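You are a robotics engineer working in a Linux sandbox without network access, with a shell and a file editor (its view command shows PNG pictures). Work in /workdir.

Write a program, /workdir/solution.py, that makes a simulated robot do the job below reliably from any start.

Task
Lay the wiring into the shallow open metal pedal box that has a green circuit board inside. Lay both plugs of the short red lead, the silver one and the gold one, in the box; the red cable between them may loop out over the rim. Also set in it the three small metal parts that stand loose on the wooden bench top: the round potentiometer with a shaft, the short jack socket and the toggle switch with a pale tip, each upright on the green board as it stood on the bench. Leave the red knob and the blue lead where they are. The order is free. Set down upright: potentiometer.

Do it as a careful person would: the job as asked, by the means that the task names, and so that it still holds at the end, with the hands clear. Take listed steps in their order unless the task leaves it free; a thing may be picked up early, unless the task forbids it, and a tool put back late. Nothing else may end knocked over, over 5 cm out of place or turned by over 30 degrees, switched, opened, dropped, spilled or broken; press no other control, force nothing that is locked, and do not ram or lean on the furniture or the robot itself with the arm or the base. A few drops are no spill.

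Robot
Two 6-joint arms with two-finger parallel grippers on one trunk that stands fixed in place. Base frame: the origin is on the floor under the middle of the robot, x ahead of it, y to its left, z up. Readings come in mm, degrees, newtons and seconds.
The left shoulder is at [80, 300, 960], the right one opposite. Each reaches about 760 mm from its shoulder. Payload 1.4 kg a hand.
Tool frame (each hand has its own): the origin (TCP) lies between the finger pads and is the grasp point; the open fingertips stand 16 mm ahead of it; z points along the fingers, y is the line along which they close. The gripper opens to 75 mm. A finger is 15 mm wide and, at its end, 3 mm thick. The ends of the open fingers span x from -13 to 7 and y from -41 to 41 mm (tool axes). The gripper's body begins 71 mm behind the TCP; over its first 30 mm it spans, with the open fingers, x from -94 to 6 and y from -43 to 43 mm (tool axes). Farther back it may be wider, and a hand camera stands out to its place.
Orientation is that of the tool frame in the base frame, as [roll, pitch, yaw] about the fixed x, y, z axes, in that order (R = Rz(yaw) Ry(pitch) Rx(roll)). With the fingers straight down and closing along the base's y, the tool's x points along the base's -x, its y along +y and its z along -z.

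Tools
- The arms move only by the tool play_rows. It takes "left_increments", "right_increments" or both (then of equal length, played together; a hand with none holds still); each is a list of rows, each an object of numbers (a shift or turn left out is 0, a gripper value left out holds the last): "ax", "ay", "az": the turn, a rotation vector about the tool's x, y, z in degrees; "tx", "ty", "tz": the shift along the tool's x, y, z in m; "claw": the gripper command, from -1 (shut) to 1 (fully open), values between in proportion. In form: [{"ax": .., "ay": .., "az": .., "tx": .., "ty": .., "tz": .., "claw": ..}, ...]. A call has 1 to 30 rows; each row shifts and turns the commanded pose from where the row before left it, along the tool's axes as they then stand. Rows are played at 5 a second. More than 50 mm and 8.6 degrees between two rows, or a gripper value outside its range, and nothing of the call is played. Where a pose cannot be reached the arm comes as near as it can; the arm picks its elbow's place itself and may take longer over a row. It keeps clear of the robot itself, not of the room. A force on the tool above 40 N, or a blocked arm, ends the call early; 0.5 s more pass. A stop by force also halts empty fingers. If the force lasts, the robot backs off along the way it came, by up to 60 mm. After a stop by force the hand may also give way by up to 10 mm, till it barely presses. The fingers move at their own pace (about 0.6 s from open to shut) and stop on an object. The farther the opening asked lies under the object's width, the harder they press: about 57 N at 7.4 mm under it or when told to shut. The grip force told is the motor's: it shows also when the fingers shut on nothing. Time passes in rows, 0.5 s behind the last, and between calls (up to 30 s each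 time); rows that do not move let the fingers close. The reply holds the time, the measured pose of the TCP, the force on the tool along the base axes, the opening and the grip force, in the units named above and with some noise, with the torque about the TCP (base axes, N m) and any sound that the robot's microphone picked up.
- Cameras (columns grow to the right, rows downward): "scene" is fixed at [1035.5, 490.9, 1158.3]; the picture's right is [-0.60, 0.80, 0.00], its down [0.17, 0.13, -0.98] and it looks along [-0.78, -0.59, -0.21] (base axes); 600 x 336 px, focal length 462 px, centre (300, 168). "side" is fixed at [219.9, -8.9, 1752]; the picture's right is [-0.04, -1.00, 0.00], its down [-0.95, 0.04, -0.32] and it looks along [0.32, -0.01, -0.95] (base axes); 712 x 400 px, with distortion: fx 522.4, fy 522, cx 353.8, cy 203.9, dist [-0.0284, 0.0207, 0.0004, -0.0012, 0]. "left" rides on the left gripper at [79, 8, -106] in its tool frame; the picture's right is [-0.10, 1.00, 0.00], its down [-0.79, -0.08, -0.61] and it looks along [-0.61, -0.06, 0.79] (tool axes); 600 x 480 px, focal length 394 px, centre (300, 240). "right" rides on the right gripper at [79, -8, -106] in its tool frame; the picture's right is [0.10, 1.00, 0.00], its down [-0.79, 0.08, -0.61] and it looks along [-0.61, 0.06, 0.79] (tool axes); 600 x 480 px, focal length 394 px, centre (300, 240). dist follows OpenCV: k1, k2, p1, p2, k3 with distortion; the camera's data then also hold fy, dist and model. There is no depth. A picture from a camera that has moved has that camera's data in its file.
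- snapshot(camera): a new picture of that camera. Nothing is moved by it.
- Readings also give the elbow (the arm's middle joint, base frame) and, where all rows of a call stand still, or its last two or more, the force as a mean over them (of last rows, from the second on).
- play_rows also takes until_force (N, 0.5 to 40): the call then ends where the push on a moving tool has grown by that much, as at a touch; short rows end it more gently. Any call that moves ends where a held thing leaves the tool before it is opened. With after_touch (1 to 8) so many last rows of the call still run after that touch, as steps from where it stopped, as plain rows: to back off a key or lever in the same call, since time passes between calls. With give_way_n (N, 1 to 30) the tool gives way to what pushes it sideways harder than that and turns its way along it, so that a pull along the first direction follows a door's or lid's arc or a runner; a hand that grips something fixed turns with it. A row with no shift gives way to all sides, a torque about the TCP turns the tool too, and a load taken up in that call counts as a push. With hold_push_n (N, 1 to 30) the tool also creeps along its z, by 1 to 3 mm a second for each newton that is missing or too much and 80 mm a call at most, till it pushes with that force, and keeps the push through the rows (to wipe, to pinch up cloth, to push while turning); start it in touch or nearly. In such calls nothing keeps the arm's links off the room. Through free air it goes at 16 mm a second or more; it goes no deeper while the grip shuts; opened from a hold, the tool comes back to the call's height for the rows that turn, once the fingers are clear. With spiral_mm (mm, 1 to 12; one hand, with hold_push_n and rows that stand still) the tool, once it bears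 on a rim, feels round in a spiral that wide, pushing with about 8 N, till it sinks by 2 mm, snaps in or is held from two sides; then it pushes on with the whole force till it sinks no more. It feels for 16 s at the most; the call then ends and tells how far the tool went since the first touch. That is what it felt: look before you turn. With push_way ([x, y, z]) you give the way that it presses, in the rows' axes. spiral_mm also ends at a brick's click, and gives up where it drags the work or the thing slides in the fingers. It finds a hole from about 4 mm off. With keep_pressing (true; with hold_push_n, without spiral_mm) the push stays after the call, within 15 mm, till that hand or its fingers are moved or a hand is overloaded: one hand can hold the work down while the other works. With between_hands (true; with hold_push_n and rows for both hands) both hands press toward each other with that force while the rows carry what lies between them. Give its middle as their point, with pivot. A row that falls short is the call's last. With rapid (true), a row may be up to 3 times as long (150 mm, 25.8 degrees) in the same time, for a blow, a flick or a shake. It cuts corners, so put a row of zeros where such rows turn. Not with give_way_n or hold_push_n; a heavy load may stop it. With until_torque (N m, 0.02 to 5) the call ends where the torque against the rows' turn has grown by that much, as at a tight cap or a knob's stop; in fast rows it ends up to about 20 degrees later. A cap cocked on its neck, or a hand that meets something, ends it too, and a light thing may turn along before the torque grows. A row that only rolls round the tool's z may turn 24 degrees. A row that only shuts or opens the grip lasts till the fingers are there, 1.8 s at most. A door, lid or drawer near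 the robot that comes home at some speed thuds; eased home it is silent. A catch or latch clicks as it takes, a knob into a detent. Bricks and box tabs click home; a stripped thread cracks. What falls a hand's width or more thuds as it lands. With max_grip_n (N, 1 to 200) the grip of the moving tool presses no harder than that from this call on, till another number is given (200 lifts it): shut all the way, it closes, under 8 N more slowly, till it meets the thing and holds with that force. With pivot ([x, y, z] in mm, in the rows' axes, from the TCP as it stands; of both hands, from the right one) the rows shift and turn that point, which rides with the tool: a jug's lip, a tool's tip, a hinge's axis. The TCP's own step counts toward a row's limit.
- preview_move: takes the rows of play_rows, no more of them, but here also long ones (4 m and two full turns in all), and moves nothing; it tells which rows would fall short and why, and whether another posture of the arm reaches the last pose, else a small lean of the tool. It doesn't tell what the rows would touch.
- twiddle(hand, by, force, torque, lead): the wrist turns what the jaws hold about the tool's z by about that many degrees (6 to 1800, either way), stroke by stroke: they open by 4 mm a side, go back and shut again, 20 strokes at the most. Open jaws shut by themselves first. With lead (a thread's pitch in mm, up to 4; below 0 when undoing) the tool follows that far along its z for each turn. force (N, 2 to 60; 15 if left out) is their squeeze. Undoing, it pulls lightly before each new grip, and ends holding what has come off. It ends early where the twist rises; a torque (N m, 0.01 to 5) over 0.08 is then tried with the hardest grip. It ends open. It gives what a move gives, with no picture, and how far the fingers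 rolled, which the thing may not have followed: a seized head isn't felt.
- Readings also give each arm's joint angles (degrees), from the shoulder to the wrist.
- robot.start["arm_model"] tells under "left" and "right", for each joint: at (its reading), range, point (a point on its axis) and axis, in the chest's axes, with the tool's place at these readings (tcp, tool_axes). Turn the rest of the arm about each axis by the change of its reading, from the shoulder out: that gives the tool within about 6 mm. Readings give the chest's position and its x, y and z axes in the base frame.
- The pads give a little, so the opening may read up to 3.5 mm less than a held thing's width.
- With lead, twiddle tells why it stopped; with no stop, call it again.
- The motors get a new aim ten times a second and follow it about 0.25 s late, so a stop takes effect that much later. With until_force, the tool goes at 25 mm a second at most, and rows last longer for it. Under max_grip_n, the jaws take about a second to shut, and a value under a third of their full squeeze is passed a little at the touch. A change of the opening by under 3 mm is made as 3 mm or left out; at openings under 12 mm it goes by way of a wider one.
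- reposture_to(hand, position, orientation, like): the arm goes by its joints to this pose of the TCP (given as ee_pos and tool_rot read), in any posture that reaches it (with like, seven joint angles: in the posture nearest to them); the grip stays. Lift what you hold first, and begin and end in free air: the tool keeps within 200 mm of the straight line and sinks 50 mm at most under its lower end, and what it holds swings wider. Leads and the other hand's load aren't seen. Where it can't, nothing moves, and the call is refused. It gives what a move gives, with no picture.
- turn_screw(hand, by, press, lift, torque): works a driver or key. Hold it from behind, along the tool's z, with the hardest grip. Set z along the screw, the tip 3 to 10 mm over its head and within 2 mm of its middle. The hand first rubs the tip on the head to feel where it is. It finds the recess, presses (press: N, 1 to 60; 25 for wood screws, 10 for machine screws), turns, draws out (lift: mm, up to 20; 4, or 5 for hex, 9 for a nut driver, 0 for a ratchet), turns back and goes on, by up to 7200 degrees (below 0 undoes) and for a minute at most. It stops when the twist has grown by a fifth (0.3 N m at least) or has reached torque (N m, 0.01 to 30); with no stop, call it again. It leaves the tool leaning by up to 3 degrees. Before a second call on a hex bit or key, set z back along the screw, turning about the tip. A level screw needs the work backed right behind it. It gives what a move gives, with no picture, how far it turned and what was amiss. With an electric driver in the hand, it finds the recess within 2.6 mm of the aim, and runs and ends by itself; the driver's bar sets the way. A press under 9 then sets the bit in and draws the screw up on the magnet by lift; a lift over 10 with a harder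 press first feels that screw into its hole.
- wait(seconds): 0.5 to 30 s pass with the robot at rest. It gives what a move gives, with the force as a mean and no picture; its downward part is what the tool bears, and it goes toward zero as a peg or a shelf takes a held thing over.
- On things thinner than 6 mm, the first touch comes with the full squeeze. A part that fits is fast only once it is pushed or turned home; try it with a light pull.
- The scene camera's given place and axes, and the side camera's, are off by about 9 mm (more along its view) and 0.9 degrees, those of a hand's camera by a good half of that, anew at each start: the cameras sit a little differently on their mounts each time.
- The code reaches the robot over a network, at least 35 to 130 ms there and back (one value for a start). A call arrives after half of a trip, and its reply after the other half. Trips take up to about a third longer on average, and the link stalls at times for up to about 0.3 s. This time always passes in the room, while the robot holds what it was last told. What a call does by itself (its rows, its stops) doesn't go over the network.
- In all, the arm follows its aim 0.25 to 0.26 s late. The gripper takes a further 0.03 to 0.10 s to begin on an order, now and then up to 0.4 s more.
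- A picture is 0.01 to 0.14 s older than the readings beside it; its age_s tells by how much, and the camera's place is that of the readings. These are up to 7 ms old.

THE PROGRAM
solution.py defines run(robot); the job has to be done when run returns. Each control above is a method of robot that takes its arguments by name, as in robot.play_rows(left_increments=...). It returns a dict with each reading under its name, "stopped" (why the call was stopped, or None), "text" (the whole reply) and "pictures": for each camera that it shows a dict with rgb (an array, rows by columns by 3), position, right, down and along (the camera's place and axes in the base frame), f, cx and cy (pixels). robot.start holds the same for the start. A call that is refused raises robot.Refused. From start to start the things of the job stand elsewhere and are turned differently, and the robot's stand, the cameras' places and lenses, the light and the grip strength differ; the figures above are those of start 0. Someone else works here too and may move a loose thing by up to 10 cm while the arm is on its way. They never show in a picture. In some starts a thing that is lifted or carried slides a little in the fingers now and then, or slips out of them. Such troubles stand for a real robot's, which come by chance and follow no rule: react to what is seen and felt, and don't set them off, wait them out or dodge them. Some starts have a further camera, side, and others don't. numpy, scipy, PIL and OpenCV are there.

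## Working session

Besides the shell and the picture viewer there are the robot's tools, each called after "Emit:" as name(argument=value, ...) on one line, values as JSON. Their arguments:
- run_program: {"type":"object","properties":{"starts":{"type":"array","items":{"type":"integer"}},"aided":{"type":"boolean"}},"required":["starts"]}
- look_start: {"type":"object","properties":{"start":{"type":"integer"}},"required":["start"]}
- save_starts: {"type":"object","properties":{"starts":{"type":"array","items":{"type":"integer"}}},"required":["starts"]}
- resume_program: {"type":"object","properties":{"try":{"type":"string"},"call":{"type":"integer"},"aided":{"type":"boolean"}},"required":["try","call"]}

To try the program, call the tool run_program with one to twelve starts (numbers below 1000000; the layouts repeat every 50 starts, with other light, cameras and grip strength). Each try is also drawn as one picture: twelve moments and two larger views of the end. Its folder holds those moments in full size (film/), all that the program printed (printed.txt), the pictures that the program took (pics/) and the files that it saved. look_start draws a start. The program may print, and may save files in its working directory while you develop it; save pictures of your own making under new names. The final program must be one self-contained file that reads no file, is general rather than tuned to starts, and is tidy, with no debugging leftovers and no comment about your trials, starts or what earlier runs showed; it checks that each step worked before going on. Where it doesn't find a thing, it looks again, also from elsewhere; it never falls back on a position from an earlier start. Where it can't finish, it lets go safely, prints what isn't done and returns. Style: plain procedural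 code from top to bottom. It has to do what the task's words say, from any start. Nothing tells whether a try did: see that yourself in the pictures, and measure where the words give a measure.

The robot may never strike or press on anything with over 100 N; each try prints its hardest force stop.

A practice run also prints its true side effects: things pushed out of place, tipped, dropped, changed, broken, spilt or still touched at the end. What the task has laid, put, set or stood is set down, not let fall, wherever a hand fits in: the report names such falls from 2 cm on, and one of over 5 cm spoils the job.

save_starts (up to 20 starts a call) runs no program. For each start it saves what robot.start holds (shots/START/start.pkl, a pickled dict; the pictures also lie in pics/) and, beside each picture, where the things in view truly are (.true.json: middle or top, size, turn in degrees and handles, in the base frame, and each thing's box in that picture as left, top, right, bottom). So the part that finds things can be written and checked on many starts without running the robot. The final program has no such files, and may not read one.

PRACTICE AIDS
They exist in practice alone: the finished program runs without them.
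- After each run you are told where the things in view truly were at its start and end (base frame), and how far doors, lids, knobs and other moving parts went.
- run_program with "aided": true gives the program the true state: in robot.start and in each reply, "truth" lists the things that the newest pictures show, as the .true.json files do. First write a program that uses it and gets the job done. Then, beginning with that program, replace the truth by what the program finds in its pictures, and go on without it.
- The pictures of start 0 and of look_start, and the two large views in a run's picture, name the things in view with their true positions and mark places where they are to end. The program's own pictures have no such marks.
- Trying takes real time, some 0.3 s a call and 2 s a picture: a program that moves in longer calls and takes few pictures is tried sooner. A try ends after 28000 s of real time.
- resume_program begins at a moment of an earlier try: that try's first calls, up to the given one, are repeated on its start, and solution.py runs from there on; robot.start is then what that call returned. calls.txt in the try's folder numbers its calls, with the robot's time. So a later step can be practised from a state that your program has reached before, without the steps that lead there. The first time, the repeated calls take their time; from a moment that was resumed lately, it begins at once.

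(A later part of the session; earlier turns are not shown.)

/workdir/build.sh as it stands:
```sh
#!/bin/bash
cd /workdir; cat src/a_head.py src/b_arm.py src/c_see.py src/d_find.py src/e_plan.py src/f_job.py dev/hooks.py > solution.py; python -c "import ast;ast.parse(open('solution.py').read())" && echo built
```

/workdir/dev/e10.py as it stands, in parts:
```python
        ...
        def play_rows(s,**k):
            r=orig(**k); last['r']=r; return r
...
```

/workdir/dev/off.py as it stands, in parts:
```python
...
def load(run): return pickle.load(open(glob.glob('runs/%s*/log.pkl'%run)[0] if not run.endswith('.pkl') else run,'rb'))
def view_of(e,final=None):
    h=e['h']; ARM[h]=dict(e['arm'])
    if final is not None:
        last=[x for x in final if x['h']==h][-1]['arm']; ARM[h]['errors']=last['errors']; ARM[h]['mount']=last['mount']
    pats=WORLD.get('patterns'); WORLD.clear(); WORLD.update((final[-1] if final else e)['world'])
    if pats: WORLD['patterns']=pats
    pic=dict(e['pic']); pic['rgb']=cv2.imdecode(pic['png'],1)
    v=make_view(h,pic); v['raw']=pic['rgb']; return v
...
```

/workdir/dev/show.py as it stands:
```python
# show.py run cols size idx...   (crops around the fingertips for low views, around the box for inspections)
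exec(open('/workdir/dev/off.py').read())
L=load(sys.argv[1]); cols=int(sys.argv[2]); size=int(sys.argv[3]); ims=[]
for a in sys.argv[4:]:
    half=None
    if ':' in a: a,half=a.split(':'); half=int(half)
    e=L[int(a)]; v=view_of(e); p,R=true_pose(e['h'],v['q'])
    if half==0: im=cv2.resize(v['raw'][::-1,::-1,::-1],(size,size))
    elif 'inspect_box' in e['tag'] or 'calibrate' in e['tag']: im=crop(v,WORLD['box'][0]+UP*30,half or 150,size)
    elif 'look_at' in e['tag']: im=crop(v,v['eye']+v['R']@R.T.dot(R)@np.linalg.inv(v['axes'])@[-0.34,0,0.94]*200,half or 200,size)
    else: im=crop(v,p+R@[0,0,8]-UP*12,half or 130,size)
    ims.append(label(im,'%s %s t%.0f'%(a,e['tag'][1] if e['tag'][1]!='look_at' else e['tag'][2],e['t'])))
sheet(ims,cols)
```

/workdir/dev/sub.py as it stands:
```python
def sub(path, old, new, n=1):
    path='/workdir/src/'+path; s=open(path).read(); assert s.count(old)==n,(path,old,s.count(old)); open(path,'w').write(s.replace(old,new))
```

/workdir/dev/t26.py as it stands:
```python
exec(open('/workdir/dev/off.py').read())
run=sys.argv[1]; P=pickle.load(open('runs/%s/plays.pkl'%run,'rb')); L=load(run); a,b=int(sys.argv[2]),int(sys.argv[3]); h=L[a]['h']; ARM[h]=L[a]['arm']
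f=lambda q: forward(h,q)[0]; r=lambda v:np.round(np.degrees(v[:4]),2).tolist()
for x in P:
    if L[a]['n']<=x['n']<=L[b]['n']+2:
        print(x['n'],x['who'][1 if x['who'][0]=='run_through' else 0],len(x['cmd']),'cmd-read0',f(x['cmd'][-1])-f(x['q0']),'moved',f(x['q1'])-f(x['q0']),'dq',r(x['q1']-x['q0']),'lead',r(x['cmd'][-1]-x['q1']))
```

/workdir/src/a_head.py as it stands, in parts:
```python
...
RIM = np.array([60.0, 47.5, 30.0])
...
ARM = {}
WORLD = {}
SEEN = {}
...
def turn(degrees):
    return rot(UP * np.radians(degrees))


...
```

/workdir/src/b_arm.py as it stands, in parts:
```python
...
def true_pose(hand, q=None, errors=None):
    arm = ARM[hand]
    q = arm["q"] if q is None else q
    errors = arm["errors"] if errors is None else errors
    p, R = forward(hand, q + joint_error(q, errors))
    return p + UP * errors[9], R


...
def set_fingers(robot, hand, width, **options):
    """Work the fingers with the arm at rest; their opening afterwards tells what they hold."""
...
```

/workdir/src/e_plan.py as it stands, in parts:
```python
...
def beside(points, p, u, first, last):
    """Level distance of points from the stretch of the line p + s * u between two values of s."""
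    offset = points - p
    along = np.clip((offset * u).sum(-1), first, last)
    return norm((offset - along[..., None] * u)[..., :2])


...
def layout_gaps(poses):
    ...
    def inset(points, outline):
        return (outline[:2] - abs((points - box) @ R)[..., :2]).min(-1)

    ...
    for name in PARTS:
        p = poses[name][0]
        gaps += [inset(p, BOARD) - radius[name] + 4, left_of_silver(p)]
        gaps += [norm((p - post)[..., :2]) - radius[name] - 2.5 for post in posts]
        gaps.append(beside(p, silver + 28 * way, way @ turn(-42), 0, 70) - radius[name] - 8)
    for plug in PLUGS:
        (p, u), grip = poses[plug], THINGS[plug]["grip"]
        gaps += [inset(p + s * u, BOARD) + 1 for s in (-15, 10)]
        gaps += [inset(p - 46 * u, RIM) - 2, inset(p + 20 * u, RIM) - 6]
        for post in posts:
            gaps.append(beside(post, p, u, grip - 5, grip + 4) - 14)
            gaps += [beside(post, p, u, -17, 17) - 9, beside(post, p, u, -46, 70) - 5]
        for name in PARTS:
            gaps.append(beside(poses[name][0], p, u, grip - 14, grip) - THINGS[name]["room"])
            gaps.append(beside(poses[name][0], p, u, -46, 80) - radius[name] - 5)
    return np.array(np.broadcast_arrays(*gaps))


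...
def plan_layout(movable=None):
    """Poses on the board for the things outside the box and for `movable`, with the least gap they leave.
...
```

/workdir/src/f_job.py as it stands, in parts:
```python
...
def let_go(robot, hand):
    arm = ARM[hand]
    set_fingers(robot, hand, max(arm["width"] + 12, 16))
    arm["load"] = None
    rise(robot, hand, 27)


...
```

View /workdir/m.png

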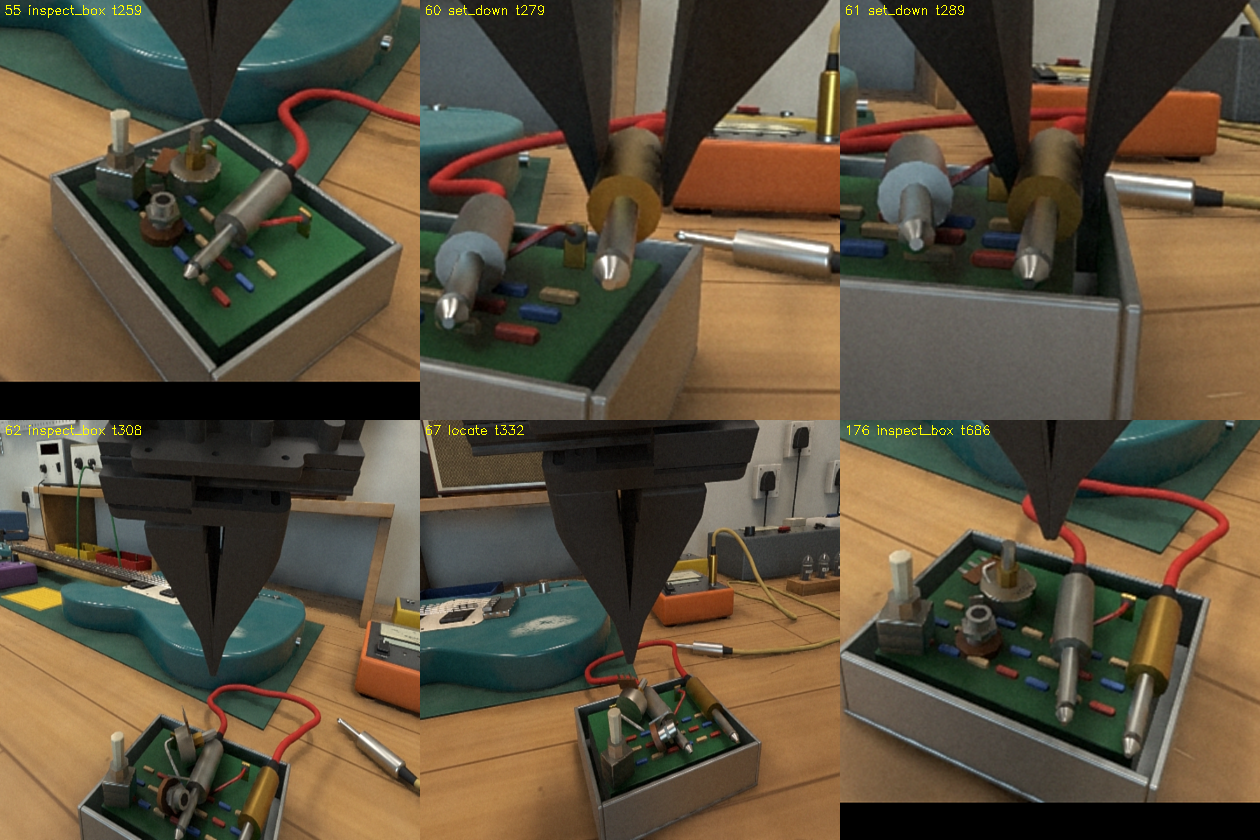

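```bash
cd /workdir && python - <<'E'
exec(open('/workdir/dev/off.py').read())
P=pickle.load(open('runs/028_start71/plays.pkl','rb'))
for x in P:
    if 184<=x['n']<=200: print(x['n'],x['who'][:2],x['width'],np.degrees(x['q1']))
L=load('028_start71'); e=L[61]; v=view_of(e); h='right'; p,R=true_pose(h,v['q']); b,B=WORLD['box']
for s in(-1,1):
    for w in (13.7,25.7): print(s,w,(p+R@[6,s*(w/2+1),16]-b)@B,(p+R@[-6,s*(w/2+1),16]-b)@B)
print('plug',(p+R@e['arm']['load'][1]-b)@B,(R@e['arm']['load'][2])@B)
E
cp solution.py /tmp/sol_keep.py
cat > solution.py <<'E'
import cv2
def run(robot):
    def snap(n):
        for c in ('right','scene'):
            r=robot.snapshot(camera=c); cv2.imwrite('%s_%s.png'%(n,c),r['pictures'][c]['rgb'][...,::-1])
        print(n,[ (t['name'],t['centre'],t.get('tilt')) for t in r.get('truth',[]) if 'chassis' in t['name'] or 'red lead g' in t['name']])
    print(robot.start['text'][:900])
    snap('a')
    import numpy as np
    from scipy.spatial.transform import Rotation
    R=Rotation.from_euler('xyz',robot.start['right_tool_rot'],degrees=True).as_matrix()
    for k in range(3):
        d=R.T@[0,0,0.004]
        r=robot.play_rows(right_increments=[dict(tx=d[0],ty=d[1],tz=d[2])]*4+[{}]*3)
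        print(k,r['right_ee_pos'],r['right_contact_force'],r['right_width'],r['right_grasp_force'],r['stopped'])
        snap('b%d'%k)
E
```

```text
184 ['run_through', 'glide'] 13.7 [ 29.9  41.6  44.5  56.2 -32.2 -38.2]
185 ['nudge', 'settle'] 13.7 [ 29.9  41.3  44.1  56.  -32.2 -38.4]
186 ['run_through', 'glide'] 13.7 [ 29.9  41.3  45.9  54.4 -32.3 -38.4]
187 ['nudge', 'touch_down'] 13.7 [ 29.9  41.2  45.8  54.5 -32.3 -38.4]
188 ['nudge', 'touch_down'] 13.7 [ 29.9  41.3  46.   54.3 -32.4 -38.4]
189 ['nudge', 'touch_down'] 13.7 [ 29.9  41.2  45.8  54.1 -32.3 -38.4]
190 ['nudge', 'touch_down'] 13.7 [ 29.9  41.3  46.1  53.6 -32.4 -38.4]
192 ['ease', 'set_fingers'] 13.7 [ 29.9  41.3  46.1  53.7 -32.3 -38.3]
193 ['set_fingers', 'let_go'] 17.3 [ 29.8  41.1  45.7  54.  -32.6 -38.4]
194 ['run_through', 'glide'] 17.3 [ 29.7  42.8  47.4  54.8 -32.  -38.1]
195 ['ease', 'run_through'] 17.3 [ 29.7  42.9  47.9  54.6 -32.  -38.2]
196 ['run_through', 'glide'] 17.3 [ 29.7  44.2  48.6  56.3 -31.7 -37.7]
197 ['ease', 'run_through'] 17.6 [ 29.7  44.2  49.1  55.9 -31.6 -37.9]
198 ['run_through', 'travel'] 0.0 [26.4 48.  35.9 71.1  1.5  2.1]
200 ['run_through', 'travel'] 0.0 [20.7 44.4 32.7 71.3 18.8 27.7]
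-1 13.7 [-53.2 -12.5  31.2] [-53.3 -20.8  39.9]
-1 25.7 [-59.2 -12.5  31.2] [-59.3 -20.8  39.8]
1 13.7 [-37.5 -12.6  31.3] [-37.6 -20.9  40. ]
1 25.7 [-31.5 -12.6  31.3] [-31.6 -20.9  40. ]
plug [-45.1  -6.5  37.5] [-0.  -1.   0.1]
```

Emit:
resume_program(try="028_start71", call=193, aided=true)

```text
start 71: the program ran to its end; ended at 303 s after 11 calls; force stops 0; side effects: chassis was pushed out of place; chassis is still touched; picture: runs/029_start71/film.png
truly, at the start (base frame, mm): red lead silver plug middle [463.0, -185.0, 867.0], turned -90.0 degrees; open pedal chassis middle [583.0, -31.0, 880.0], turned 70.0 degrees; red lead gold plug middle [463.0, -245.0, 867.0], turned 90.0 degrees; potentiometer middle [433.0, -16.0, 875.0], turned -173.0 degrees; spare jack middle [620.0, 188.0, 868.0], turned -60.0 degrees; spare toggle middle [467.0, 174.0, 880.0], turned 117.0 degrees; blue lead silver plug middle [463.0, -325.0, 867.0], turned -90.0 degrees; spare knob middle [470.0, 230.0, 867.0], turned 90.0 degrees; blue lead gold plug middle [463.0, -385.0, 867.0], turned 90.0 degrees; blue lead middle [575.0, -349.0, 864.0]; red lead middle [575.0, -209.0, 864.0]; rechargeable battery middle [500.0, -505.0, 889.0], turned -90.0 degrees; rechargeable battery middle [500.0, -535.0, 889.0], turned -90.0 degrees; battery holder middle [500.0, -550.0, 871.0], turned -90.0 degrees; rechargeable battery middle [500.0, -565.0, 889.0], turned -90.0 degrees; guitar lead silver plug middle [681.0, -157.0, 867.0], turned 151.0 degrees
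truly, at the end (base frame, mm): red lead silver plug middle [561.0, -47.0, 908.0], turned 62.0 degrees; open pedal chassis middle [566.0, -39.0, 892.0], turned 71.0 degrees; red lead gold plug middle [550.0, -78.0, 911.0], turned 55.0 degrees; potentiometer middle [579.0, -20.0, 912.0], turned -163.0 degrees; spare jack middle [546.0, -27.0, 909.0], turned -41.0 degrees; spare toggle middle [557.0, 4.0, 918.0], turned 105.0 degrees; red lead middle [661.0, -89.0, 892.0]; guitar lead silver plug middle [696.0, -147.0, 868.0], turned -32.0 degrees; spare knob middle [470.0, 230.0, 867.0], turned 90.0 degrees; blue lead silver plug middle [463.0, -325.0, 867.0], turned -90.0 degrees; blue lead middle [575.0, -349.0, 864.0]; tuner power switch middle [827.0, -148.0, 909.0], turned to -12.0 degrees (shut -12.0, open 12.0); guitar lead gold plug middle [826.0, -230.0, 918.0], turned -90.0 degrees; blue lead gold plug middle [463.0, -385.0, 867.0], turned 90.0 degrees; needle tuner middle [870.0, -190.0, 882.0], turned -90.0 degrees; guitar lead middle [802.0, -341.0, 878.0]
truly, parts that move: tuner power switch turns from -12 (shut) to 12 (open) degrees: -12 at the start, -12 to -12 on the way, -12 at the end; guitar volume knob turns from 0 (shut) to 300 (open) degrees: 300 at the start, 300 to 300 on the way, 300 at the end; guitar tone knob turns from 0 (shut) to 300 (open) degrees: 300 at the start, 300 to 300 on the way, 300 at the end
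t: 296.4
left_ee_pos: [306.0, 363.2, 1014.5]
left_tool_rot: [-177.5, 24.3, -167.6]
left_contact_force: [0.9, 0.1, 0.3]
left_mean force: [0.93, -0.15, 0.16]
left_ft_torque: [0.03, -0.02, 0.01]
left_width: 0.0
left_grasp_force: 34.0
left_joint angles: [-16.5, -16.1, 0.0, 111.2, 60.8, 85.8, -3.8]
left_elbow: [9.0, 285.0, 1214.0]
right_ee_pos: [578.8, -79.2, 900.2]
right_tool_rot: [-177.1, 43.9, 163.2]
right_contact_force: [-4.9, -2.8, 0.1]
right_mean force: [-4.75, -3.16, -0.14]
right_ft_torque: [0.21, -0.21, 0.07]
right_width: 17.3
right_grasp_force: 0.0
right_joint angles: [29.8, 48.8, 0.0, 59.6, 40.2, 122.6, 38.4]
right_elbow: [250.0, -190.9, 1133.9]
right joints allow a turn about the tool's z of: [80.0, -160.0]
chest position: [0.0, -0.0, 960.0]
chest axes: [[1.0, 0.0, 0.0], [0.0, 1.0, 0.0], [0.0, 0.0, 1.0]]
a [('open pedal chassis', [583.0, -30.0, 880.0], 0), ('red lead gold plug', [565.0, -70.0, 895.0], 90)]
0 [574.2, -81.2, 903.8] [-5.9, -4.6, -3.3] 17.3 0.0 None
b0 [('open pedal chassis', [578.0, -33.0, 882.0], 2), ('red lead gold plug', [561.0, -72.0, 899.0], 91)]
1 [568.8, -84.2, 909.0] [-6.7, -3.8, -5.8] 17.3 0.1 None
b1 [('open pedal chassis', [572.0, -37.0, 885.0], 4), ('red lead gold plug', [555.0, -76.0, 903.0], 92)]
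2 [564.6, -86.0, 917.8] [-7.1, -4.5, -7.2] 17.6 0.2 None
b2 [('open pedal chassis', [566.0, -39.0, 892.0], 7), ('red lead gold plug', [550.0, -78.0, 911.0], 93)]
```

```bash
cd /workdir && cat > solution.py <<'E'
import cv2
def run(robot):
    def snap(n):
        r=robot.snapshot(camera='right'); cv2.imwrite('%s.png'%(n),r['pictures']['right']['rgb'][...,::-1])
        print(n,[ (t['name'],t['centre'],t.get('tilt')) for t in r.get('truth',[]) if 'chassis' in t['name'] or 'red lead g' in t['name']])
    snap('a')
    r=robot.play_rows(right_increments=[dict(claw=16.6/37.5-1),{},{},{}])
    print(r['t'],r['right_width'],r['right_grasp_force'],r['stopped'],r['text'][-300:] if 'opening' in r['text'] else '')
    import numpy as np
    from scipy.spatial.transform import Rotation
    R=Rotation.from_euler('xyz',robot.start['right_tool_rot'],degrees=True).as_matrix()
    for k in range(2):
        d=R.T@[0,0,0.005]
        r=robot.play_rows(right_increments=[dict(tx=d[0],ty=d[1],tz=d[2])]*4+[{}]*3)
        print(k,r['right_ee_pos'],r['right_contact_force'],r['right_width'],r['right_grasp_force'],r['stopped'])
        snap('b%d'%k)
E
```

```text
(no output)
```

Emit:
resume_program(try="028_start71", call=193, aided=true)

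```text
start 71: the program ran to its end; ended at 303 s after 6 calls; force stops 0; side effects: none; picture: runs/030_start71/film.png
truly, at the start (base frame, mm): red lead silver plug middle [463.0, -185.0, 867.0], turned -90.0 degrees; open pedal chassis middle [583.0, -31.0, 880.0], turned 70.0 degrees; red lead gold plug middle [463.0, -245.0, 867.0], turned 90.0 degrees; potentiometer middle [433.0, -16.0, 875.0], turned -173.0 degrees; spare jack middle [620.0, 188.0, 868.0], turned -60.0 degrees; spare toggle middle [467.0, 174.0, 880.0], turned 117.0 degrees; blue lead silver plug middle [463.0, -325.0, 867.0], turned -90.0 degrees; spare knob middle [470.0, 230.0, 867.0], turned 90.0 degrees; blue lead gold plug middle [463.0, -385.0, 867.0], turned 90.0 degrees; blue lead middle [575.0, -349.0, 864.0]; red lead middle [575.0, -209.0, 864.0]; rechargeable battery middle [500.0, -505.0, 889.0], turned -90.0 degrees; rechargeable battery middle [500.0, -535.0, 889.0], turned -90.0 degrees; battery holder middle [500.0, -550.0, 871.0], turned -90.0 degrees; rechargeable battery middle [500.0, -565.0, 889.0], turned -90.0 degrees; guitar lead silver plug middle [681.0, -157.0, 867.0], turned 151.0 degrees
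truly, at the end (base frame, mm): red lead silver plug middle [576.0, -41.0, 896.0], turned 81.0 degrees; open pedal chassis middle [583.0, -30.0, 880.0], turned 70.0 degrees; red lead gold plug middle [565.0, -71.0, 895.0], turned 68.0 degrees; potentiometer middle [595.0, -13.0, 903.0], turned -164.0 degrees; spare jack middle [563.0, -19.0, 896.0], turned -42.0 degrees; spare toggle middle [572.0, 11.0, 908.0], turned 104.0 degrees; red lead middle [678.0, -81.0, 886.0]; guitar lead silver plug middle [696.0, -147.0, 868.0], turned -32.0 degrees; spare knob middle [470.0, 230.0, 867.0], turned 90.0 degrees; tuner power switch middle [827.0, -148.0, 909.0], turned to -12.0 degrees (shut -12.0, open 12.0); blue lead silver plug middle [463.0, -325.0, 867.0], turned -90.0 degrees; blue lead middle [575.0, -349.0, 864.0]; guitar lead gold plug middle [826.0, -230.0, 918.0], turned -90.0 degrees; needle tuner middle [870.0, -190.0, 882.0], turned -90.0 degrees; blue lead gold plug middle [463.0, -385.0, 867.0], turned 90.0 degrees; guitar lead middle [802.0, -341.0, 878.0]
truly, parts that move: tuner power switch turns from -12 (shut) to 12 (open) degrees: -12 at the start, -12 to -12 on the way, -12 at the end
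a [('open pedal chassis', [583.0, -30.0, 880.0], 0), ('red lead gold plug', [565.0, -70.0, 895.0], 90)]
298.5 17.3 0.1 None 
0 [577.2, -79.9, 911.7] [-2.8, -1.5, -2.2] 17.6 0.1 None
b0 [('open pedal chassis', [583.0, -30.0, 880.0], 0), ('red lead gold plug', [565.0, -71.0, 895.0], 90)]
1 [578.6, -79.0, 934.4] [-3.4, -2.6, -2.1] 17.6 0.1 None
b1 [('open pedal chassis', [583.0, -30.0, 880.0], 0), ('red lead gold plug', [565.0, -71.0, 895.0], 90)]
```

```bash
cd /workdir && cat > dev/t39.py <<'E'
exec(open('/workdir/dev/off.py').read())
def note(*a): pass
L=load('028_start71')
for e in L[:60]: view_of(e) if e is L[20] or e is L[55] else None
out=[]
for yaw in range(0,360,15):
    SEEN.clear(); WORLD['box']=np.array([570.,-40,860]),turn(yaw)
    out.append(plan_layout()[1])
print(np.array(out),np.mean(out))
E
python dev/t39.py; cat > /tmp/ed4.py <<'E'
exec(open('/workdir/dev/sub.py').read())
sub('e_plan.py','beside(post, p, u, grip - 5, grip + 4) - 14','beside(post, p, u, grip - 5, grip + 12) - 14')
sub('e_plan.py','gaps += [inset(p - 46 * u, RIM) - 2, inset(p + 20 * u, RIM) - 6]','gaps += [inset(p + s * u, RIM) - room for s, room in ((-46, 2), (grip + 4, 14), (20, 6))]')
sub('f_job.py','''    arm = ARM[hand]
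    set_fingers(robot, hand, max(arm["width"] + 12, 16))
    arm["load"] = None
''','''    """Open the fingers and lift them off; if they jam as they open, they stop spreading first."""
    arm = ARM[hand]
    width = max(arm["width"] + 12, 16)
    set_fingers(robot, hand, width)
    note('opened', arm["width"] - width)
    if arm["width"] < width - 1.5:
        set_fingers(robot, hand, arm["width"] - 0.7)
    arm["load"] = None
''')
E
python /tmp/ed4.py; ./build.sh; python dev/t39.py
python - <<'E'
import pickle,glob,numpy as np
o=[]
for f in sorted(glob.glob('/workdir/runs/02[3-8]*/plays.pkl')):
    P=pickle.load(open(f,'rb'))
    for a,b in zip(P,P[1:]):
        if b['who'][:2]==['set_fingers','let_go']: o.append((round(b['width']-max(a['width']+12,16),1),f.split('/')[-2],a['load'] and a['load'][0]))
o.sort(); print(len(o),o[:14],o[-3:],np.percentile([x[0] for x in o],[10,50,90]))
E
sed -n '/===== gold plug/,$p' runs/028_start129/notes.txt | cut -c1-150 | grep -v "inspect.* 0\.[4-9]"; sed -n '/===== silver plug/,$p' runs/028_start166/notes.txt | tail -32 | cut -c1-150
```

```text
[6.  5.8 5.6 5.5 4.5 4.6 4.5 4.5 5.7 5.7 6.  6.9 6.7 6.3 6.2 6.6 7.  7.  7.6 7.9 6.8 6.4 4.8 5.8] 6.017627184654317
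built
[5.2 4.6 3.6 3.8 3.9 2.7 4.4 5.8 5.7 5.5 5.9 6.3 6.2 6.3 5.7 6.7 6.7 6.8 7.2 7.  5.2 5.8 5.6 4.7] 5.476983263793218
[42] ===== gold plug 206.7 128
[43] locate gold plug 0 [584.9 -87.1 867.4] [ 1.   0.3 -0. ] 0.64 | err [-7.2 -7.3 -0.5] tilt 88 yaw -81.0
[43] grip gold plug {2: 41.8, -7: 37.7, -14: 21.1, 11: 34.5}
[43] layout 2.6 [554.9 -24.7 896. ] 7
[43] grasp gold plug tilt 34 49 az 45 w 30 lean 24 cost 17.83
[44] track gold plug [ 3.6  7.  -0.6] 0.46 | err [-3.7 -0.2 -1.3] tilt 88 yaw -81.0
[44] grasp gold plug tilt 34 49 az 45 w 30 lean 24 cost 17.83
[45] track gold plug [ 1.6  3.  -0.6] 0.47 | err [-2.1  2.8 -2. ] tilt 88 yaw -81.0
[45] at grasp [ 4.9  5.9 18. ]
[46] track gold plug [-0.9 -1.5 -0.7] 0.31 | err [-2.9  1.1 -2.5] tilt 88 yaw -81.0
[46] at grasp [ 6.   5.4 18.5]
[47] track gold plug [-0.1 -1.8 -0.5] 0.32 | err [-3.  -0.6 -2.9] tilt 88 yaw -81.0
[47] at grasp [ 5.8  6.7 18.7]
[48] track gold plug [ 0.9  0.1 -0.6] 0.34 | err [-2.   0.2 -2.3] tilt 90 yaw -73.0
[48] TROUBLE the fingers do not get down to the gold plug
[49] box 30 True [-3.5  0.   0.3] [-0.2 -0.  -0.2]
[49] ===== gold plug 234.1 146
[50] box 29 True [ 2.5 -2.1 -1.8] [ 0.2  0.1 -0.1]
[50] locate gold plug 0 [594.  -81.3 862.9] [0.9 0.3 0. ] 0.7 | err [ 4.4  1.7 -4.2] tilt 90 yaw -73.0
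[50] grip gold plug {2: 47.4, -7: 60.9, -14: 76.5, 11: 28.9}
[50] layout 2.7 [568.  -24.8 896. ] 5
[50] grasp gold plug tilt 39 36 az 40 w 37 lean 24 cost 25.31
[51] track gold plug [-0.7  1.6  1.1] 0.67 | err [ 3.8  3.5 -3.1] tilt 90 yaw -73.0
[51] at grasp [1.1 1.5 8.9]
[52] track gold plug [-1.4  0.7 -0.7] 0.66 | err [ 2.3  4.2 -3.7] tilt 90 yaw -73.0
[52] at grasp [1.2 0.4 9.8]
[53] track gold plug [-0.3  0.7  0. ] 0.65 | err [ 2.   4.9 -3.7] tilt 90 yaw -73.0
[53] at grasp [1.3 0.2 9.8]
[54] track gold plug [-0.7  0.9  0.6] 0.64 | err [ 1.4  5.8 -3. ] tilt 90 yaw -73.0
[54] TROUBLE the fingers do not get down to the gold plug
[55] box 31 True [-1.3  2.2  0.6] [-0.8 -0.6 -0.5]
[55] ===== gold plug 261.6 165
[56] box 31 True [ 2.9 -1.8 -1.4] [0.5 0.2 0.1]
[56] locate gold plug 0 [590.3 -83.  866.7] [ 1.   0.3 -0. ] 0.69 | err [-0.3 -0.1 -0.1] tilt 90 yaw -73.0
[56] grip gold plug {2: 52.3, -7: 64.8, -14: 65.5, 11: 42.9}
[56] layout 1.8 [569.5 -24.4 896. ] 5
[56] grasp gold plug tilt 39 35 az 34 w 37 lean 24 cost 34.21
[57] track gold plug [ 0.3  2.2 -1.4] 0.69 | err [-0.1  2.3 -1.5] tilt 90 yaw -73.0
[57] at grasp [-0.3  0.3  7.8]
[58] track gold plug [ 0.2  1.4 -1.4] 0.63 | err [ 0.2  3.7 -3. ] tilt 90 yaw -73.0
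[58] at grasp [0.4 1.8 9.2]
[59] track gold plug [-0.9  1.4  0.3] 0.62 | err [-0.7  5.1 -2.7] tilt 90 yaw -73.0
[59] at grasp [0.8 0.5 8.7]
[60] track gold plug [-0.1 -0.1 -0.2] 0.6 | err [-0.8  5.  -2.9] tilt 90 yaw -73.0
[60] TROUBLE the fingers do not get down to the gold plug
[61] box 29 True [-3.7  1.5  1.8] [0.2 0.2 0.6]
[61] ===== gold plug 289.9 184
[62] box 30 True [ 2.5 -2.8 -1.7] [ 0.2 -0.1  0.1]
[62] locate gold plug 0 [590.3 -83.2 866.7] [ 0.9  0.3 -0. ] 0.69 | err [-0.3  0.  -0.1] tilt 90 yaw -73.0
[62] grip gold plug {2: 52.6, -7: 66.4, -14: 65.7, 11: 53.7}
[62] layout 2.3 [544.3 -26.3 896. ] 4
[62] grasp gold plug tilt 40 49 az 61 w 24 lean 24 cost 52.55
[63] track gold plug [ 0.5  3.7 -1.3] 0.6 | err [ 0.3  3.5 -1.4] tilt 90 yaw -73.0
[63] at grasp [0.8 0.7 4.6]
[64] track gold plug [-2.   2.7 -1.1] 0.48 | err [-1.7  6.1 -2.6] tilt 90 yaw -73.0
[64] at grasp [ 1.6 -0.1  5.6]
[65] track gold plug [0.5 1.3 0.1] 0.45 | err [-1.3  6.5 -2.5] tilt 90 yaw -73.0
[65] closed 13.4 [10.5  0.  15. ]
[66] load gold plug 1 [0.7 1.2 1.5] [ 1.  -0.1  0. ] 6 0.28 13.4 | err [-3.7  2.7  2. ] tilt 90 yaw 93.0
[66] box 16 True [-1.6  1.4  1.8] [0.9 1.3 1. ]
[66] release gold plug tilt 44 az 6 miss 4
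[66] touched [0.2 0.3 1.3]
[67] load gold plug 1 [-0.7 -1.9  0.7] [ 1. -0.  0.] 3 0.35 13.3 | err [-1.2 -1.1  2.7] tilt 90 yaw 89.0
[67]    truth | err [-0.1 -0.3  1. ] tilt 90 yaw 89.0
[68] box 32 True [ 1.1 -2.4 -0.1] [-0.2 -0.2 -0.2]
[69] box 31 True [ 0.7  2.  -1.4] [-0.2 -0.5  0.3]
[70] box 34 True [-1.4 -1.   0. ] [-0.6 -0.8 -0.3]
[71] box 38 True [-1.  -3.9  2.3] [0.2 0.6 0.4]
[71] inspect jack 0 [-4.6  7.1  0.2] 0.26 | err [ 2.5  1.4 -0.8] tilt 0 yaw -133.0
[71] ===== jack 345.9 220
[72] box 42 True [1.1 2.5 0. ] [ 0.5 -0.1 -0. ]
[72] locate jack 0 [566.  -40.2 887.8] [0. 0. 1.] 0.18 | err [ 30.7 -64.3  -0.2] tilt 0 yaw -133.0
[73] box 41 True [ 0.8  1.6 -0.1] [ 0.2 -0.1 -0. ]
[73] locate jack 25 None None 0 
[74] box 25 True [-0.4 -1.9 -1.1] [-0.9 -0.5  0.8]
[74] locate jack -25 [536.1  24.9 887. ] [0. 0. 1.] 0.53 | err [ 1.2  1.4 -1. ] tilt 0 yaw -133.0
[75] box 42 True [ 1.   0.2 -0.6] [ 0.2 -0.   0.1]
[75] inspect jack 0 None 0 
[76] box 39 True [-0.5  2.3  0.6] [-0.4 -0.1 -0.1]
[77] box 27 True [ 0.9 -1.8 -0.2] [-0.1  0.   0.2]
[77] END 371.1 233 cpu 30.87 ['potentiometer', 'toggle', 'silver plug', 'gold plug', 'jack']
[39]    truth | err [-2.6  2.  -1. ] tilt 87 yaw -85.0
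[40] box 49 True [-1.   0.1  0.7] [-0.1  0.   0.5]
[40] inspect jack 0 [ 0.9 -0.5 -0.9] 0.6 | err [ 0.1  0.3 -0.1] tilt 0 yaw 108.0
[40] inspect potentiometer 0 [-0.4  2.6 -0.1] 0.52 | err [ 0.3  0.9 -0.5] tilt 0 yaw 131.0
[40] inspect toggle 0 [-10.6  13.6   0.1] 0.56 | err [-0.4  0.9 -0.3] tilt 0 yaw -39.0
[40] inspect silver plug 0 [ 3.1  9.  -2.1] 0.52 | err [ 3.9  1.7 -2. ] tilt 91 yaw -101.0
[40] ===== gold plug 194.8 119
[41] locate gold plug 0 [ 567.6 -148.   864.5] [ 1.  -0.2  0. ] 0.63 | err [ 0.2 -2.4 -4. ] tilt 88 yaw -120.0
[41] grip gold plug {2: 6.1, -7: 9.4, -14: 11.9, 11: 9.3}
[41] layout -37.7 [ 602.2 -101.   896. ] -10
[41] grasp gold plug tilt 38 39 az 14 w 37 lean 17 cost 5.87
[42] track gold plug [2.3 3.  2.7] 0.64 | err [ 2.5  0.7 -1.4] tilt 88 yaw -120.0
[42] at grasp [ 1.2 -0.7  4.8]
[43] track gold plug [-0.5  0.1 -0.9] 0.53 | err [ 2.   0.7 -2.1] tilt 88 yaw -120.0
[43] at grasp [ 1.5 -0.2  5.7]
[44] track gold plug [-0.2  0.2  0.3] 0.49 | err [ 1.8  0.9 -1.9] tilt 88 yaw -120.0
[44] at grasp [ 0.8 -0.2  5.4]
[45] track gold plug [ 0.7 -0.4 -0.2] 0.52 | err [ 2.5  0.5 -2.2] tilt 88 yaw -120.0
[45] closed 13.3 [ 8.1  0.  15.5]
[46] load gold plug 1 [-1.  -0.2  0.6] [ 1.  -0.2  0.1] 3 0.5 13.3 | err [-0.2 -0.7  0.8] tilt 86 yaw 98.0
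[46] box 30 True [ 1.1 -1.2  0.2] [-0.2 -0.4 -0.1]
[46] release gold plug tilt 40 az -4 miss 7
[46] touched [-1.6 -0.4  0.9]
[47] load gold plug 1 [-0.2 -0.   0.1] [ 1.  -0.1  0. ] 3 0.39 13.3 | err [-0.1 -0.1  0.7] tilt 88 yaw 94.0
[47]    truth | err [2.6 1.2 0. ] tilt 88 yaw 94.0
[48] box 24 False [-1.3  1.6  6.4] [-0.4 -0.1  0.2]
[48] inspect jack 0 [1.4 0.4 0.4] 0.54 | err [1.5 0.7 0.3] tilt 0 yaw 108.0
[48] inspect potentiometer 0 [0.5 0.4 2.4] 0.44 | err [0.8 1.3 1.8] tilt 0 yaw 131.0
[48] inspect toggle 0 [1.4 1.4 0.9] 0.49 | err [1.  2.3 0.5] tilt 0 yaw -39.0
[48] inspect silver plug 0 [ 3.9 -8.7  1.1] 0.62 | err [ 6.7  2.1 -1.2] tilt 92 yaw -26.0
[48] inspect gold plug 0 [ 3.6 -0.6 -0.8] 0.68 | err [ 5.1  0.6 -1.8] tilt 92 yaw -33.0
[48] END 243.6 152 cpu 20.71 ['jack', 'potentiometer', 'toggle', 'silver plug', 'gold plug']Traceback (most recent call last):
  File "<stdin>", line 7, in <module>
TypeError: '<' not supported between instances of 'str' and 'NoneType'
```

```bash
cd /workdir && sed -n '/===== silver plug/,/===== gold/p' runs/028_start166/notes.txt | cut -c1-150 | tail -18; python dev/t26.py 028_start166 38 40; python dev/show.py 028_start166 3 400 29 38:170 39:170 40 47:170 48; cp m.png m1.png;  python dev/show.py 028_start129 3 400 43:0 46:170 50:0 52:170 64:170 77
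```

```text
[35] layout 5.5 [607.2 -74.5 896. ] 12
[35] grasp silver plug tilt 40 40 az 0 w 37 lean 0 cost 0.73
[36] track silver plug [1.  0.3 2.6] 0.47 | err [-2.5 -0.1  0.3] tilt 90 yaw -90.0
[36] at grasp [-1. -1. -0.]
[37] track silver plug [ 0.1 -0.  -1. ] 0.41 | err [-2.4 -0.2 -0.5] tilt 90 yaw -90.0
[37] closed 13.7 [ 4.6  0.  12.2]
[38] load silver plug 1 [ 0.  -0.6  0.5] [1.  0.2 0. ] 1 0.45 13.7 | err [-1.4  0.3  1.6] tilt 86 yaw -86.0
[38] box 27 True [1.5 0.8 0.8] [ 0.5 -0.5 -0.1]
[38] release silver plug tilt 49 az 37 miss 2
[38] touched [ 0.3 -0.   2.4]
[39] load silver plug 1 [ 0.4  0.3 -0.1] [1.  0.2 0.1] 1 0.46 13.9 | err [-2.   1.7  0.7] tilt 87 yaw -85.0
[39]    truth | err [-2.6  2.  -1. ] tilt 87 yaw -85.0
[40] box 49 True [-1.   0.1  0.7] [-0.1  0.   0.5]
[40] inspect jack 0 [ 0.9 -0.5 -0.9] 0.6 | err [ 0.1  0.3 -0.1] tilt 0 yaw 108.0
[40] inspect potentiometer 0 [-0.4  2.6 -0.1] 0.52 | err [ 0.3  0.9 -0.5] tilt 0 yaw 131.0
[40] inspect toggle 0 [-10.6  13.6   0.1] 0.56 | err [-0.4  0.9 -0.3] tilt 0 yaw -39.0
[40] inspect silver plug 0 [ 3.1  9.  -2.1] 0.52 | err [ 3.9  1.7 -2. ] tilt 91 yaw -101.0
[40] ===== gold plug 194.8 119
108 glide 4 cmd-read0 [ 1.9  6.6 -4.8] moved [-0.9  1.8 -7.4] dq [0.18, -1.27, -1.2, 1.26] lead [0.06, -0.51, -0.85, -0.51]
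109 nudge 3 cmd-read0 [4.2 7.7 2.6] moved [2.8 2.1 1.7] dq [0.04, -0.27, -0.42, -0.59] lead [0.25, -0.43, -0.44, -0.69]
110 glide 4 cmd-read0 [ -2.3   2.6 -10.3] moved [-1.2  0.1 -5.1] dq [-0.05, -0.14, 0.92, -0.94] lead [0.13, -0.46, 0.4, -0.7]
111 nudge 3 cmd-read0 [-1.1  2.5 -7.2] moved [0.5 0.8 0.1] dq [0.02, 0.09, 0.39, -0.73] lead [0.11, -0.76, 0.01, -0.04]
112 nudge 3 cmd-read0 [-1.1  1.8 -9. ] moved [ 0.   0.1 -0.1] dq [0.01, -0.01, 0.0, -0.02] lead [0.1, -0.98, 0.01, -0.26]
113 nudge 3 cmd-read0 [ -1.1   1.7 -11. ] moved [ 0.2  0.1 -0.1] dq [0.0, -0.06, -0.08, 0.02] lead [0.1, -1.14, 0.09, -0.34]
115 ease 3 cmd-read0 [-0.5  0.6 -3.9] moved [ 0.3 -0.4  0.3] dq [-0.07, -0.01, -0.05, 0.02] lead [0.11, -0.41, 0.08, -0.15]
116 set_fingers 4 cmd-read0 [-0.8  1.  -4.2] moved [1.2 2.2 2.2] dq [0.09, 0.08, 0.09, -0.73] lead [0.02, -0.49, -0.01, 0.58]
117 glide 9 cmd-read0 [ 1.6 -0.  39. ] moved [ 2.1 -0.5 27.2] dq [-0.02, 2.67, -0.27, 0.4] lead [0.04, 1.33, 0.26, -0.11]
118 travel 9 cmd-read0 [-65.   -8.4  35.6] moved [-64.6  -9.2  34.5] dq [7.4, -3.55, -25.12, 42.13] lead [0.26, -0.37, -0.93, 0.75]
120 travel 9 cmd-read0 [ -91.1 -166.1   22.1] moved [ -87.4 -163.3   18.7] dq [-16.11, 11.73, 12.04, 20.49] lead [-0.28, 0.9, 0.62, 0.34]
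```

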